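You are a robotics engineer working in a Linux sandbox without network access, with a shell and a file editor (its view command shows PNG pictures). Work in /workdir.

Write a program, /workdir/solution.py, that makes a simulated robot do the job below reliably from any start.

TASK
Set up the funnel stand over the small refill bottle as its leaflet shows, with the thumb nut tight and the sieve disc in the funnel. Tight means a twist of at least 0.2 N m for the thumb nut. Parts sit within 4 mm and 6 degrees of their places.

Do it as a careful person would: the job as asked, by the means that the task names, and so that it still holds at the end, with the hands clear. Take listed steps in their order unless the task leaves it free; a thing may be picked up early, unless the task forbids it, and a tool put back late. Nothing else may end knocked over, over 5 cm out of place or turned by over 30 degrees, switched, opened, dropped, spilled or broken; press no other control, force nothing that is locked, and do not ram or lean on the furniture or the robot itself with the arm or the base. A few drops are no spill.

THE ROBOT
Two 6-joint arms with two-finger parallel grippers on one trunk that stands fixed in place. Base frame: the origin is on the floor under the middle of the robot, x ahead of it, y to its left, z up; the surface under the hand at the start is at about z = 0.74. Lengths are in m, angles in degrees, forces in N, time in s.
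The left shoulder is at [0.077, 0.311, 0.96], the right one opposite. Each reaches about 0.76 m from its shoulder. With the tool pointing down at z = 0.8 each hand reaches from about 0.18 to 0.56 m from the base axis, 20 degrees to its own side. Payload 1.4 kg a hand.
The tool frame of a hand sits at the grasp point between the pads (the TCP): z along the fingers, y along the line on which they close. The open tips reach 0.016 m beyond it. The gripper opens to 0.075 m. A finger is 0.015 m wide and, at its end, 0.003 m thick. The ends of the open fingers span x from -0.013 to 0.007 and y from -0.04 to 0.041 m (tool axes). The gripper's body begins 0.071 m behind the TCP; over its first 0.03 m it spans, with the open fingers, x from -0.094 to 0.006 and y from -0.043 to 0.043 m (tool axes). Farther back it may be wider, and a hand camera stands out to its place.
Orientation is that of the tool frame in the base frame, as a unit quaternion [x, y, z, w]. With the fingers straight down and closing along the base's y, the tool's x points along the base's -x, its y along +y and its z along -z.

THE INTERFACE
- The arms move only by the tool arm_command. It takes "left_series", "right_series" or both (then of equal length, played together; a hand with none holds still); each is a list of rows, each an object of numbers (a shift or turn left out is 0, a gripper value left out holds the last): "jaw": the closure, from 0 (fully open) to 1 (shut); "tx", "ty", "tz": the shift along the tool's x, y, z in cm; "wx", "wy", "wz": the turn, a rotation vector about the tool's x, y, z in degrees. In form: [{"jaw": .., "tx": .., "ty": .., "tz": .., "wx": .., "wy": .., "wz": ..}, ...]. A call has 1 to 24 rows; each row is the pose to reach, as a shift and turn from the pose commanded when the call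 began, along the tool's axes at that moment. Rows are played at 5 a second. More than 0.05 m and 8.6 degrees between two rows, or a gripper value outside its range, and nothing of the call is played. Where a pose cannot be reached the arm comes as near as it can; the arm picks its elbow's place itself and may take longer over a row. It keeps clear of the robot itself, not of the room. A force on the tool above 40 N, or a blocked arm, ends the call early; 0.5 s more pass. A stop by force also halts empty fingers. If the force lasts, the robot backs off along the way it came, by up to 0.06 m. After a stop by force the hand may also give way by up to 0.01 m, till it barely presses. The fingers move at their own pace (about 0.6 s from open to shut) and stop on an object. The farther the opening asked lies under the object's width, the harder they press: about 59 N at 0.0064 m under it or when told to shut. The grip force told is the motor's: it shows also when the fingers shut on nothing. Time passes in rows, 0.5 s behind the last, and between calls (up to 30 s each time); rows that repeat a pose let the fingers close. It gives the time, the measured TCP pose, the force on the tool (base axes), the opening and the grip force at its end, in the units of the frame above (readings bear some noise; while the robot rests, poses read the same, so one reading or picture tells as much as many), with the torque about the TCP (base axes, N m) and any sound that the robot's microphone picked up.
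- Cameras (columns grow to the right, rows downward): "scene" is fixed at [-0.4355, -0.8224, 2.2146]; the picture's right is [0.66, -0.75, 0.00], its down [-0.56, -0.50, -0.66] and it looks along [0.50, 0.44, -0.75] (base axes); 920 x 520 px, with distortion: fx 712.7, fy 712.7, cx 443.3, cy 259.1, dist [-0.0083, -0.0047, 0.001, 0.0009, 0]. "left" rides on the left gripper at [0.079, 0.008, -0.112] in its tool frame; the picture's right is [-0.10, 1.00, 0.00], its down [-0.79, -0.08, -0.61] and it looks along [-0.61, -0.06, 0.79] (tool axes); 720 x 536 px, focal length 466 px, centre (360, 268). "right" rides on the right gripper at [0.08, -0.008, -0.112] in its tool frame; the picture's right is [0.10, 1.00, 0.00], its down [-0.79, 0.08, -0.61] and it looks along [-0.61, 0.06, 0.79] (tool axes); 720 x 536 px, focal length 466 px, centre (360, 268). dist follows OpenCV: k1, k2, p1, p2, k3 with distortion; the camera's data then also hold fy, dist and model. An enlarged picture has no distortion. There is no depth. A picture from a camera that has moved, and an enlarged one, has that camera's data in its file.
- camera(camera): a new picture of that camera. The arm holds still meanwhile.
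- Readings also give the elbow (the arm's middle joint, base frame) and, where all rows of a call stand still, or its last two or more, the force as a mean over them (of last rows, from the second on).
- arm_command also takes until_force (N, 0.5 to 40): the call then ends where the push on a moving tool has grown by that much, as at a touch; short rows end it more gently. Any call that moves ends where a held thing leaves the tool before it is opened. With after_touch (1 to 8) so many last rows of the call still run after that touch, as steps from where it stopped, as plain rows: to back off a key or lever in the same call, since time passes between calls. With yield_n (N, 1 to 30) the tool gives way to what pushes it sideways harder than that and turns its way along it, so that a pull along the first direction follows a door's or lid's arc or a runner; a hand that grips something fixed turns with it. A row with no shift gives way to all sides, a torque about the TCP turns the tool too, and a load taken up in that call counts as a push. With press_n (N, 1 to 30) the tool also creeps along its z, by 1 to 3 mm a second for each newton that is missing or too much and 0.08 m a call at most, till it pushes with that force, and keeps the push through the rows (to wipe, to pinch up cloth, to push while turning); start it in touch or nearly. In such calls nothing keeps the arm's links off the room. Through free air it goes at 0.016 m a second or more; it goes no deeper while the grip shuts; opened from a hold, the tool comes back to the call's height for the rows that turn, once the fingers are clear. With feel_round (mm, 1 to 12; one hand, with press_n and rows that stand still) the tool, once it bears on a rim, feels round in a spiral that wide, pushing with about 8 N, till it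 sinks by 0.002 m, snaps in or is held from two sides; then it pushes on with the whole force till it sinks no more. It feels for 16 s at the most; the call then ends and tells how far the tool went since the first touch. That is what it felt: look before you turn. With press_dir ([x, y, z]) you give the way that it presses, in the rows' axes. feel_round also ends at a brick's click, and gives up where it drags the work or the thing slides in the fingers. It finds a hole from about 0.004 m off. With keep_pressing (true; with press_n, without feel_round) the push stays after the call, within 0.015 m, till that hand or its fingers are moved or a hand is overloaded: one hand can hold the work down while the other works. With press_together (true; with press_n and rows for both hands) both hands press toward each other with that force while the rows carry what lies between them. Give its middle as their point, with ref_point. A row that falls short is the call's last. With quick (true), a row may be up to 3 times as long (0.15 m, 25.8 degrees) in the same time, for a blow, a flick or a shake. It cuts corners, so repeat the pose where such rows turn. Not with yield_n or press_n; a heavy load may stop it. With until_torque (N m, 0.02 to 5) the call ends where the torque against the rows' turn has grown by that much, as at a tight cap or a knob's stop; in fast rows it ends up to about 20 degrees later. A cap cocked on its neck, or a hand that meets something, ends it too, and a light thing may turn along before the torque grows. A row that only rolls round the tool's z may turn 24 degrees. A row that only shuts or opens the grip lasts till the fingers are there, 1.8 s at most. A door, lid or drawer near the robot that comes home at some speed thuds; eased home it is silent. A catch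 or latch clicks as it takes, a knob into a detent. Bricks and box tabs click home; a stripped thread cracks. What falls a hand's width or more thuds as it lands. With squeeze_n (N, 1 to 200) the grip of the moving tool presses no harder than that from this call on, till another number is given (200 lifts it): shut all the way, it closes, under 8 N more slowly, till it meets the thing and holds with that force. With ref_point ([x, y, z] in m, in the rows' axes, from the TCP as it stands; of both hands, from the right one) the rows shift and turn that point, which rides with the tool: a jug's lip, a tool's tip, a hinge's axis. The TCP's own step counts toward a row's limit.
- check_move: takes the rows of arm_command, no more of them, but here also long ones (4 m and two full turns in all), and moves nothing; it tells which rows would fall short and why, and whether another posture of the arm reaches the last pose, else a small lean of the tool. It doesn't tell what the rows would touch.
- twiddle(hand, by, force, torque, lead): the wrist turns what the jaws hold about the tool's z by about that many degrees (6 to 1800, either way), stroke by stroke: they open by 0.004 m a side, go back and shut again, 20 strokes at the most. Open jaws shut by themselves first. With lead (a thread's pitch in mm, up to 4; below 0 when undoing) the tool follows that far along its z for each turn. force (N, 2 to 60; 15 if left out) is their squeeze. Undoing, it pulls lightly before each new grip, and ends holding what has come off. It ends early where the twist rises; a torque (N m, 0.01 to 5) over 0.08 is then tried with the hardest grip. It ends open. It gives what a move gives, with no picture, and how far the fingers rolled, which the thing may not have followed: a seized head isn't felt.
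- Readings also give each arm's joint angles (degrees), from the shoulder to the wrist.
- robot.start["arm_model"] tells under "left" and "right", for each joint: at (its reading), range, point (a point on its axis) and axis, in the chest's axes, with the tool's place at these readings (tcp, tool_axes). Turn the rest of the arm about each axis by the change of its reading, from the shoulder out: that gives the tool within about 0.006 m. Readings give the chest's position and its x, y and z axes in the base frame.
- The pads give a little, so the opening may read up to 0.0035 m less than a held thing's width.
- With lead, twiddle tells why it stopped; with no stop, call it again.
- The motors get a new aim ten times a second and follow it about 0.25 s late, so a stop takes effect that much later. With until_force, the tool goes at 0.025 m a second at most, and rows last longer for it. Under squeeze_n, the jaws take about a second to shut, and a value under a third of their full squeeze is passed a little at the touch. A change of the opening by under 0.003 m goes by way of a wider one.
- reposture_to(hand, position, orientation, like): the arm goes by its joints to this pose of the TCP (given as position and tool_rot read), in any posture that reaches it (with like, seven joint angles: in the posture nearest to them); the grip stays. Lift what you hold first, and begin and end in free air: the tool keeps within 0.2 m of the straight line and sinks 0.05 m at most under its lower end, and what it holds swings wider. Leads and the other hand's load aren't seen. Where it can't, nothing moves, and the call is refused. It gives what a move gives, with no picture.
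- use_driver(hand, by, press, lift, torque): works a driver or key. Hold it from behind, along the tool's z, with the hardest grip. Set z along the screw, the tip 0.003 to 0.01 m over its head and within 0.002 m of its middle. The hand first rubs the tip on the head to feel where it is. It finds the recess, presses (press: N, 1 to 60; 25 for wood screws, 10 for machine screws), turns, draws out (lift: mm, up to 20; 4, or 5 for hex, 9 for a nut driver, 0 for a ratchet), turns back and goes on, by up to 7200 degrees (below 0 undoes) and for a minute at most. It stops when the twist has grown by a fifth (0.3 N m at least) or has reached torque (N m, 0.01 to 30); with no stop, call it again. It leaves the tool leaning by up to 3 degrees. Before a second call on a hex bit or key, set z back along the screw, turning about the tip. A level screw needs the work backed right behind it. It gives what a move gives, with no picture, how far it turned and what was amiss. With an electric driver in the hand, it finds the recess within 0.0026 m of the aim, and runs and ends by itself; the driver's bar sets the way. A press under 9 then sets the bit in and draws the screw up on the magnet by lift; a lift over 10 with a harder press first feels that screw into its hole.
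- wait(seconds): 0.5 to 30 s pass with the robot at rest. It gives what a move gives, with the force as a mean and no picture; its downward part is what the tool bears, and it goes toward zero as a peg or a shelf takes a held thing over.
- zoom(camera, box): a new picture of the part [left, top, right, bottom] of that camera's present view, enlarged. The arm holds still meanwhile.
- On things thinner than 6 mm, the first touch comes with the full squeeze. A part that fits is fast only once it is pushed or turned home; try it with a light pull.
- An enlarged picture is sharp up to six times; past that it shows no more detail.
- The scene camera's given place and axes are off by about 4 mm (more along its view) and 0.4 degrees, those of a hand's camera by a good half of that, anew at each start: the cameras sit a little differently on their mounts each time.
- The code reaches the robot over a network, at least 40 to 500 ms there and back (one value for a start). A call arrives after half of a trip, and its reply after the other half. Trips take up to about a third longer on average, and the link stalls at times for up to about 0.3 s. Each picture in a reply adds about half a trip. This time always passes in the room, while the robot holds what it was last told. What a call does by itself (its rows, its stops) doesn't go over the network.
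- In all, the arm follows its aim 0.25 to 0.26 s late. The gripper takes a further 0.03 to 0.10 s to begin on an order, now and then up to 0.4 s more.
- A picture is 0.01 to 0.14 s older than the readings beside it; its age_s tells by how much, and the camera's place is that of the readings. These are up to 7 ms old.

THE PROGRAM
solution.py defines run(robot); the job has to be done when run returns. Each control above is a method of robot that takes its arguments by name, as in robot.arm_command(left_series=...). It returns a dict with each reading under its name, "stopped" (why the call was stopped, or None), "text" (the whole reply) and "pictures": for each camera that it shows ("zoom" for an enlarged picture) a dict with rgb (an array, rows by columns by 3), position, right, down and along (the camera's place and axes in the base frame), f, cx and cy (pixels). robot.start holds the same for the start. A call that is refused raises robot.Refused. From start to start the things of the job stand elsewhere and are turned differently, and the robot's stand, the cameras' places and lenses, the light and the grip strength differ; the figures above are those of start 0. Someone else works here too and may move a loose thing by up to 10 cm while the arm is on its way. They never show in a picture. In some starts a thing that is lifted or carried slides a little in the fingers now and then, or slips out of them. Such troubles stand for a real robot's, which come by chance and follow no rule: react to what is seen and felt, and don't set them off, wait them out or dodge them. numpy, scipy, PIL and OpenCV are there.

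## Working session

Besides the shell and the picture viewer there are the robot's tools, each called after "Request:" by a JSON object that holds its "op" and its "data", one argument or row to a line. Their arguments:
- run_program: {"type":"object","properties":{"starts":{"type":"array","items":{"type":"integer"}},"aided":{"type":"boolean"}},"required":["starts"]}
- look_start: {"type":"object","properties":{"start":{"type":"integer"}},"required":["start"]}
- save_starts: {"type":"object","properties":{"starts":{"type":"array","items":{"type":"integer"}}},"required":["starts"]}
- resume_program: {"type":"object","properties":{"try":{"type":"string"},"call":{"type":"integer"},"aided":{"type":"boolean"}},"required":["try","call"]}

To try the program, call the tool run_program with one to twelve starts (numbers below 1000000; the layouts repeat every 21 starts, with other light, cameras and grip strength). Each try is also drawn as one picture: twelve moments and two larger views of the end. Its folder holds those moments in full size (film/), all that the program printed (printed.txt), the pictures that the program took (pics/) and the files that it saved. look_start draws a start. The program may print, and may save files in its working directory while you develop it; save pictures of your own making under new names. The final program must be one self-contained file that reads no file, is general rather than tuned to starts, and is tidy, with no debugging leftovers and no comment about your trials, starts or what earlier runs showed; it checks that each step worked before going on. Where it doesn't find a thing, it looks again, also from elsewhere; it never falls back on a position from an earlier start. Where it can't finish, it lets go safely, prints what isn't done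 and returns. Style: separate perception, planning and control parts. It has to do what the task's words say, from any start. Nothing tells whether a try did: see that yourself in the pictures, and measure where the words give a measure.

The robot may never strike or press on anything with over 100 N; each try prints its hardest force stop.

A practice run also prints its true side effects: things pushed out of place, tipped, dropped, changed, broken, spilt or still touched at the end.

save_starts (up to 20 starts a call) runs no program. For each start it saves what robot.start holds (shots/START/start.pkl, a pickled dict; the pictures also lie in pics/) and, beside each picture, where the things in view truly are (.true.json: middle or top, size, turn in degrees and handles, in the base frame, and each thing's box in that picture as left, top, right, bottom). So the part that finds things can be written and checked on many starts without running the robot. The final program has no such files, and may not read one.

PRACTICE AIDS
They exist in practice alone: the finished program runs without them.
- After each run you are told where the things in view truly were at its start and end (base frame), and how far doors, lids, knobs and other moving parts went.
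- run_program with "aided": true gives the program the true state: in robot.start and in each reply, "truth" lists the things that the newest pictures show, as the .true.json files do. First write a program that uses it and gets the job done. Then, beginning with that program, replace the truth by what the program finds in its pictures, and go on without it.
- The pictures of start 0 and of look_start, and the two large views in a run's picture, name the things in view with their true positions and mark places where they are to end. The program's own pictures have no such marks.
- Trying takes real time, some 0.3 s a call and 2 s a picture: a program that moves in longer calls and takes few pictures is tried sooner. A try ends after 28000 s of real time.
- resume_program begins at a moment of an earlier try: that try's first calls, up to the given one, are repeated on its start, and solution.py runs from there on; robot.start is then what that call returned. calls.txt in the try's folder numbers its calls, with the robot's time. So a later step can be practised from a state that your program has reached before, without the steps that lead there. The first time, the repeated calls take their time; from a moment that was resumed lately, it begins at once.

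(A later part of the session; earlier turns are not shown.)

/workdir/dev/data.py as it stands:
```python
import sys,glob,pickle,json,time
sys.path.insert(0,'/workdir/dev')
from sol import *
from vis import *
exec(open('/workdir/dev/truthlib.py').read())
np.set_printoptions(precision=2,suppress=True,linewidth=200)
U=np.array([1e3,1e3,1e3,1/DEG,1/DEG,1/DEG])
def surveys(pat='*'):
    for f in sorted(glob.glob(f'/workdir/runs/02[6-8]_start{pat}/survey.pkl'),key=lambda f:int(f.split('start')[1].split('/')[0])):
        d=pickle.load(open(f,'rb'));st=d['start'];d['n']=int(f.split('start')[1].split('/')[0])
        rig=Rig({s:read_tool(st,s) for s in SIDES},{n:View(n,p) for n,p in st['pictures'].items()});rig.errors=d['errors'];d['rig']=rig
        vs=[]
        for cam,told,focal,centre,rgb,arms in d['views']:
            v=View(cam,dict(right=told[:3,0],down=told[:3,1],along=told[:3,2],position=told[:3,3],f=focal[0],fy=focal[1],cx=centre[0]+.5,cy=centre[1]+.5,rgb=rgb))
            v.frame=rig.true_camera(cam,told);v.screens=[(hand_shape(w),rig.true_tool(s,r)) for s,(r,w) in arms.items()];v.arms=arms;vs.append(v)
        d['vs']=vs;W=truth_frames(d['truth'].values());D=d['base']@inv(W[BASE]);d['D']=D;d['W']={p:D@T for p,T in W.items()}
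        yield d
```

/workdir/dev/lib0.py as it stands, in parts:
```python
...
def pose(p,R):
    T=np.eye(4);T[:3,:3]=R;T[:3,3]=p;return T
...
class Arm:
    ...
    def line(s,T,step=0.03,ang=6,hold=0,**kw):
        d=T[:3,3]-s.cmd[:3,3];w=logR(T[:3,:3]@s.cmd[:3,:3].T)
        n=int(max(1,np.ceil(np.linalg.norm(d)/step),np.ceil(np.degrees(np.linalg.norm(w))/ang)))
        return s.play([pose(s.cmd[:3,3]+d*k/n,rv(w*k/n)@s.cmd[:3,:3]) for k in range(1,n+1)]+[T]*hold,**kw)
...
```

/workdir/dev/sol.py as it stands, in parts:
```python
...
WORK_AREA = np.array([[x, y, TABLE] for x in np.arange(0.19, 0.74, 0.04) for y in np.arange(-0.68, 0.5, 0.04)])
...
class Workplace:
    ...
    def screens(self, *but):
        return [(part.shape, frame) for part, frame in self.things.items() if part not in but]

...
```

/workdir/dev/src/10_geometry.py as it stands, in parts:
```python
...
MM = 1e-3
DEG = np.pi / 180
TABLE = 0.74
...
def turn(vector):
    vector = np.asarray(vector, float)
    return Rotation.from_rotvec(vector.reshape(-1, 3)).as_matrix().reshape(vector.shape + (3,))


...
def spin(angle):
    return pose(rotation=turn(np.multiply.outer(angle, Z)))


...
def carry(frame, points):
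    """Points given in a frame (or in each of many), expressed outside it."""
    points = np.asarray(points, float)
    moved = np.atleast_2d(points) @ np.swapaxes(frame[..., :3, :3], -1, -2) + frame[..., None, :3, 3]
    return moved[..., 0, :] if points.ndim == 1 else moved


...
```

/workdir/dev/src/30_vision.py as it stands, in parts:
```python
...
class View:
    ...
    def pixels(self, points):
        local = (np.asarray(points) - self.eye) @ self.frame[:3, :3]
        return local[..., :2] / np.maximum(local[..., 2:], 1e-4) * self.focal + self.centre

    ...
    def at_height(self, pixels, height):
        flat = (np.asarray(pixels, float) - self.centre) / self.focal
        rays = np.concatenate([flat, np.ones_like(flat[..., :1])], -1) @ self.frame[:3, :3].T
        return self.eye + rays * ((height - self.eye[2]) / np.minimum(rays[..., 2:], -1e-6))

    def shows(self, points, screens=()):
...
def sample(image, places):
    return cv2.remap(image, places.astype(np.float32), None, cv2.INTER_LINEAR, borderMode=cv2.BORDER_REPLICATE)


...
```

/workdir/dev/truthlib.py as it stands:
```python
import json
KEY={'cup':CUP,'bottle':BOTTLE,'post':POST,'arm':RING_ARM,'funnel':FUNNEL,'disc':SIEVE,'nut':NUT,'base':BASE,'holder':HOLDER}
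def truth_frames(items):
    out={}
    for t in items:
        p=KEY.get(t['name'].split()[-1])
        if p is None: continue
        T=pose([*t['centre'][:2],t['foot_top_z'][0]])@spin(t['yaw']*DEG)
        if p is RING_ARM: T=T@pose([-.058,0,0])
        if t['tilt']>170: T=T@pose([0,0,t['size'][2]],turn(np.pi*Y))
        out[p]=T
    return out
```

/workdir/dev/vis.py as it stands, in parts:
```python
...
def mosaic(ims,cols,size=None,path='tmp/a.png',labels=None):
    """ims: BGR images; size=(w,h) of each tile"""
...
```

View /workdir/tmp/a.png

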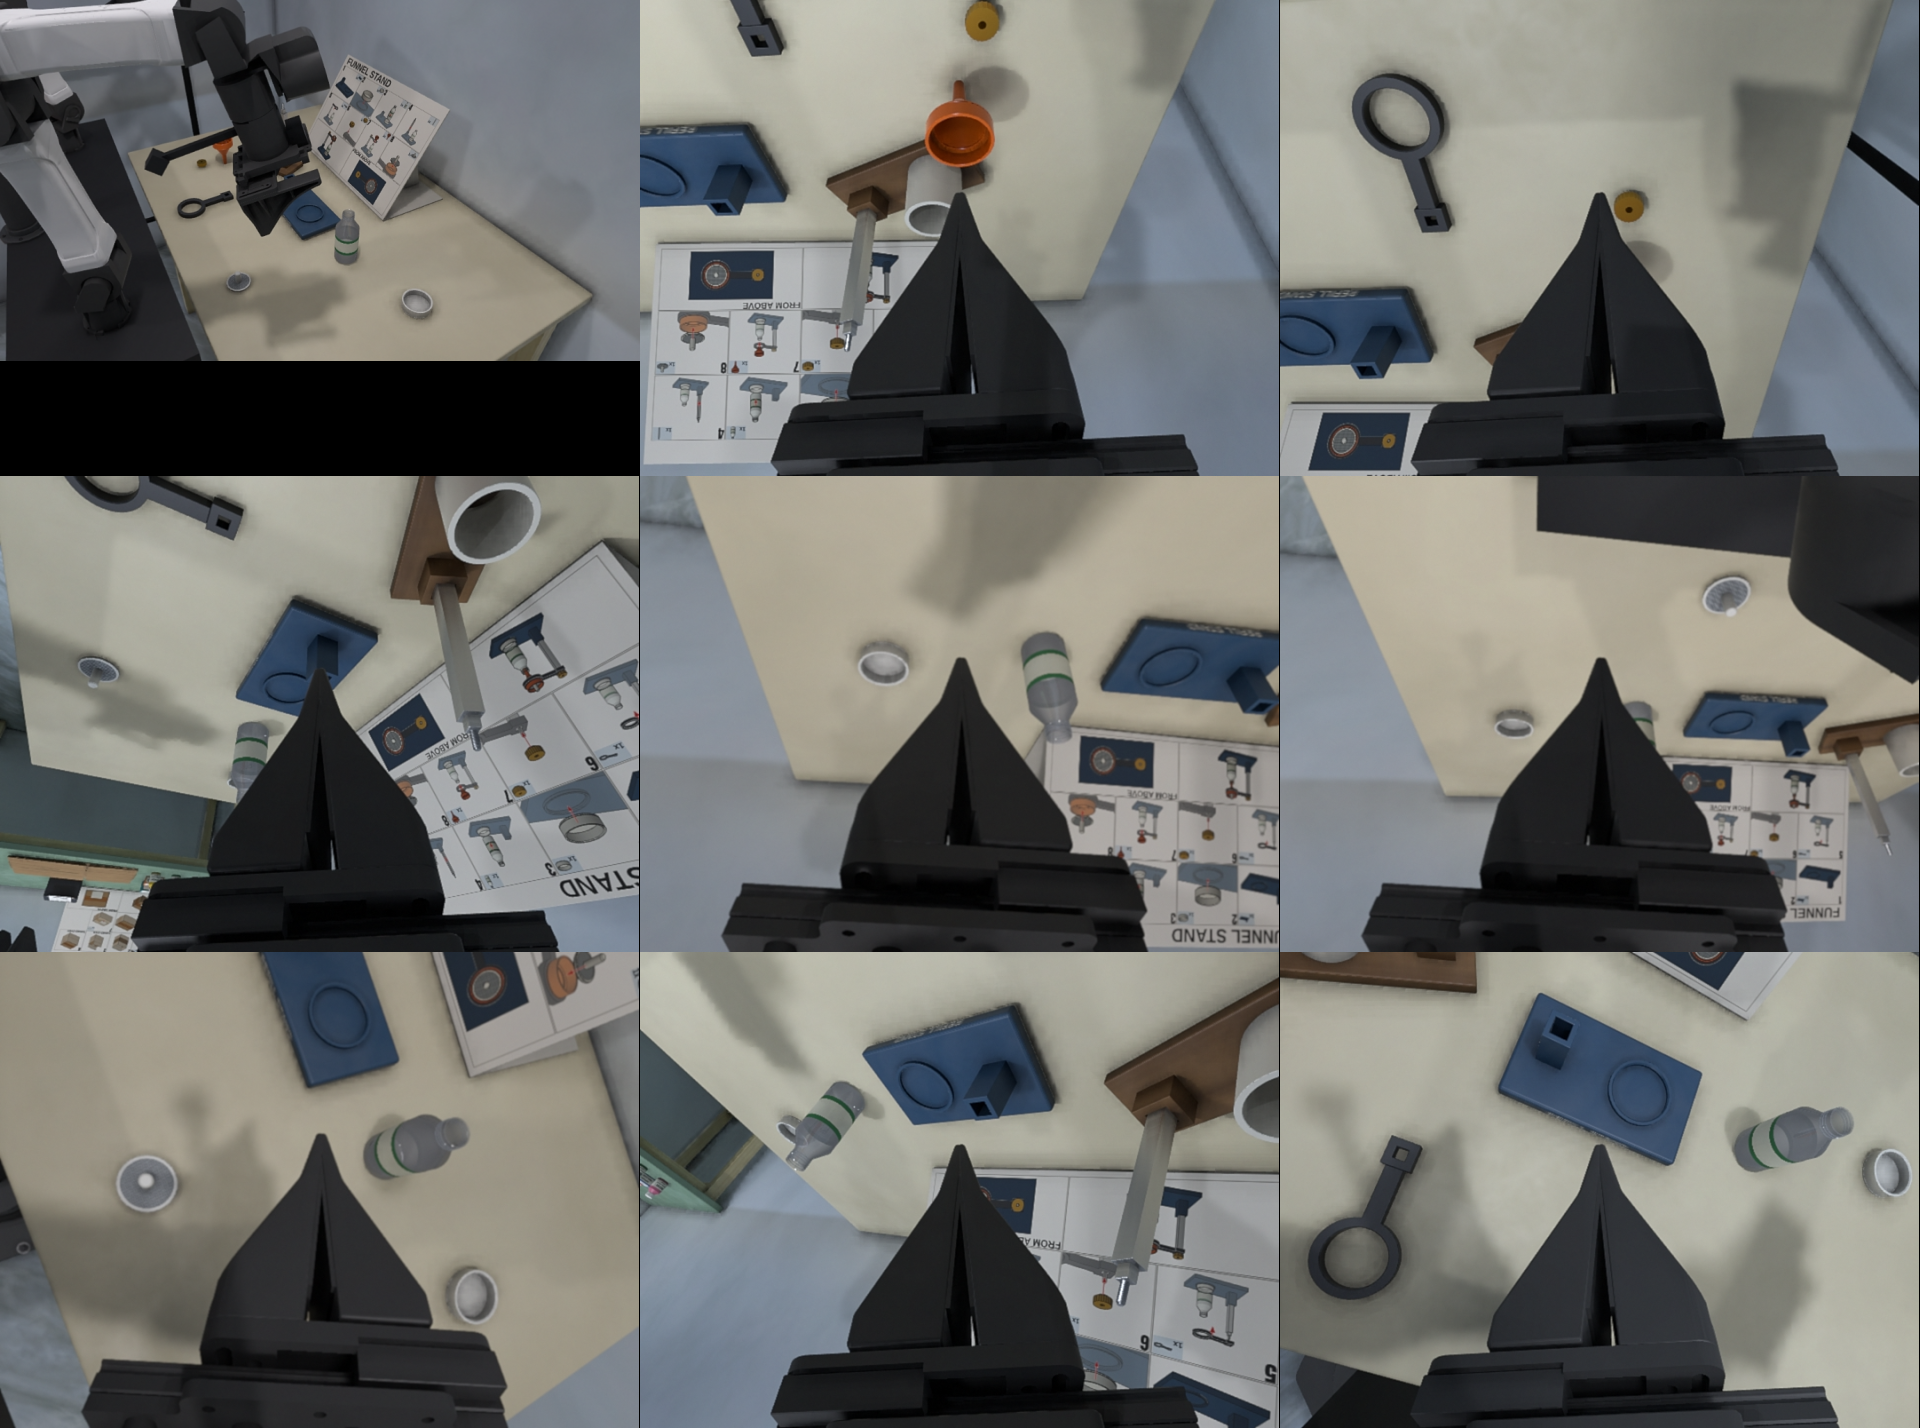

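```bash
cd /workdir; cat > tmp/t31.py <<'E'
import sys;sys.path.insert(0,'/workdir/dev')
from data import *
def table_colour(v):
    pts=WORK_AREA[v.shows(WORK_AREA)]
    c=np.log(sample(v.soft,v.pixels(pts)[None])[0])
    return c
def rel(c,t):
    r=c-t;return np.stack([r[...,0]-r[...,1],r[...,2]-r[...,1],r.mean(-1)],-1)
def sil(shape,T,v):
    m=np.zeros(v.size[::-1],np.uint8)
    for q in v.pixels(carry(T,shape.faces.reshape(-1,3))).reshape(-1,4,2).clip(-3000,3000): cv2.fillConvexPoly(m,np.round(q).astype(np.int32),1)
    return m
S={};tabs=[]
for d in surveys():
    for vi,v in enumerate(d['vs']):
        if vi==0: continue
        c=table_colour(v)
        if len(c)<10: print('few',d['n'],vi);continue
        t=np.median(c,0);b=c.mean(1);t=np.median(c[b>=np.median(b)],0);tabs.append([t[0]-t[1],t[2]-t[1],t.mean()])
        ms={p:sil(p.shape,T,v) for p,T in d['W'].items()};hand=sum(sil(s,T,v) for s,T in [v.screens[0 if v.camera=='left' else 1]])
        tot=sum(ms.values())+hand
        L=rel(np.log(v.soft),t)
        for p,m in ms.items():
            k=cv2.erode(((m==1)&(tot==1)).astype(np.uint8),np.ones((5,5),np.uint8))>0
            if k.sum()>60: x=L[k];S.setdefault(p.name,[]).append(x[np.random.randint(len(x),size=60)])
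        k=(cv2.dilate(tot,np.ones((15,15),np.uint8))==0);ys,xs=np.nonzero(k);i=np.random.randint(len(xs),size=300);P=v.at_height(np.c_[xs[i],ys[i]],TABLE)
        ok=(P[:,0]>.22)&(P[:,0]<.6)&(P[:,1]>-.6)&(P[:,1]<.35);S.setdefault('table',[]).append(L[ys[i][ok],xs[i][ok]])
tabs=np.array(tabs);print('table abs',np.percentile(tabs,[0,5,50,95,100],axis=0))
ims=[]
for n,x in S.items():
    x=np.vstack(x);print(n,len(x),*[np.percentile(x[:,i],[5,25,50,75,95]) for i in range(3)])
    im=np.zeros((300,600,3),np.uint8)
    for j,(a,b) in enumerate(((0,1),(2,1))):
        for g in np.arange(-2,2.1,.5):
            cv2.line(im,(300*j+int(150+g*75),0),(300*j+int(150+g*75),299),(60,60,60));cv2.line(im,(300*j,int(150-g*75)),(300*j+299,int(150-g*75)),(60,60,60))
        im[(150-x[:,b]*75).astype(int).clip(0,299),300*j+(150+x[:,a]*75).astype(int).clip(0,299)]=255
    ims.append(im)
mosaic(ims,3,path='/workdir/tmp/a.png',labels=list(S))
E
python3 tmp/t31.py
```

```text
table abs [[-0.04 -0.19  4.8 ]
 [-0.02 -0.17  5.  ]
 [ 0.04 -0.12  5.18]
 [ 0.07 -0.07  5.33]
 [ 0.11 -0.03  5.38]]
post 6600 [-0.04 -0.02 -0.    0.01  0.05] [-0.03 -0.01  0.02  0.05  0.11] [-0.51 -0.38 -0.32 -0.26 -0.2 ]
ring arm 6420 [-0.06 -0.05 -0.04 -0.02  0.  ] [0.01 0.08 0.14 0.16 0.18] [-1.65 -1.21 -1.   -0.86 -0.61]
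funnel 6840 [0.37 0.58 0.67 0.82 0.92] [-1.18 -0.96 -0.67 -0.45 -0.14] [-1.63 -1.43 -1.09 -0.83 -0.5 ]
thumb nut 6720 [-0.01  0.17  0.19  0.2   0.25] [-0.91 -0.81 -0.76 -0.65 -0.24] [-1.3  -0.93 -0.78 -0.52  0.09]
base 12180 [-0.36 -0.31 -0.27 -0.22 -0.11] [0.17 0.3  0.33 0.36 0.39] [-1.34 -0.88 -0.77 -0.7  -0.52]
holder 8220 [-0.02  0.02  0.19  0.21  0.23] [-0.22 -0.18 -0.14  0.01  0.06] [-1.37 -1.01 -0.83 -0.65 -0.23]
table 32045 [-0.01 -0.    0.    0.    0.01] [-0.03 -0.01 -0.    0.    0.02] [-0.32 -0.08 -0.01  0.03  0.07]
bottle 7800 [-0.35 -0.05 -0.04 -0.03 -0.02] [-0.15  0.02  0.1   0.12  0.14] [-0.89 -0.59 -0.5  -0.35 -0.17]
sieve disc 7200 [-0.07 -0.06 -0.06 -0.04 -0.02] [0.04 0.1  0.13 0.14 0.15] [-0.66 -0.41 -0.31 -0.2   0.12]
drip cup 7980 [-0.04 -0.03 -0.03 -0.03 -0.01] [0.01 0.07 0.09 0.1  0.11] [-0.72 -0.45 -0.17 -0.    0.12]
```

View /workdir/tmp/a.png

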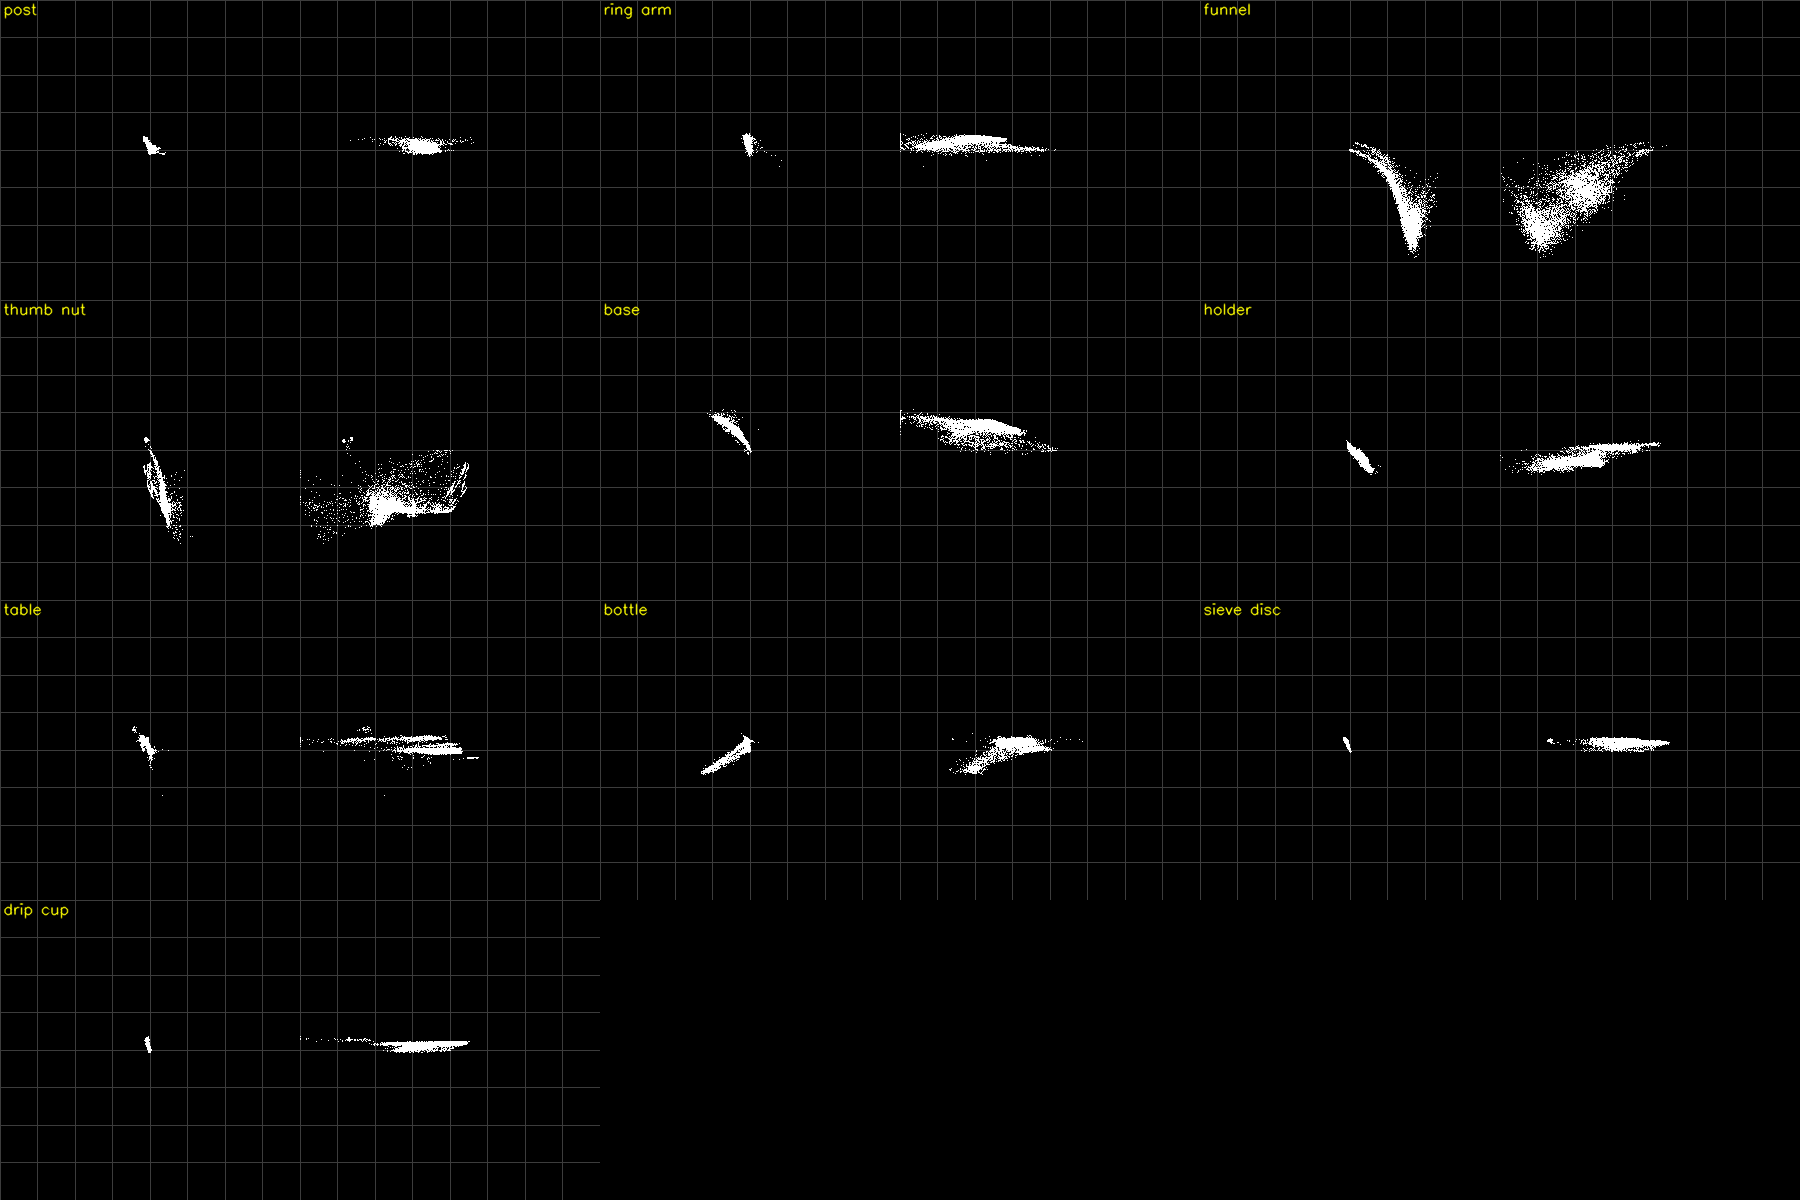

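```bash
cd /workdir; cat > tmp/t32.py <<'E'
import sys;sys.path.insert(0,'/workdir/dev')
from data import *
ims=[]
for d in surveys():
    t=d['truth']['leaflet'];T=d['D']@pose([*t['centre'][:2],TABLE])@spin((t['yaw']+90)*DEG)@pose([-.0945,0,0],turn(28.7*DEG*Y))
    best=None
    ys,zs=np.meshgrid(np.arange(230,-230,-1.),np.arange(330,-20,-1.));P=carry(T,np.stack([0*ys,ys,zs],-1).reshape(-1,3)*MM)
    for v in d['vs'][1:]:
        s=v.shows(P[::97]).mean()
        if best is None or s>best[0]: best=(s,v)
    v=best[1];im=sample(v.rgb,v.pixels(P).reshape(350,460,2))[:,:,::-1].copy()
    for k in range(30,460,50): cv2.line(im,(k,340),(k,350),(0,0,255))
    for k in range(30,350,50): cv2.line(im,(0,k),(10,k),(0,0,255))
    ims.append((best[0],im))
ims.sort(key=lambda a:-a[0]);mosaic([i for _,i in ims[:4]],2,(920,700),'/workdir/tmp/a.png')
E
python3 tmp/t32.py
```

```text
(no output)
```

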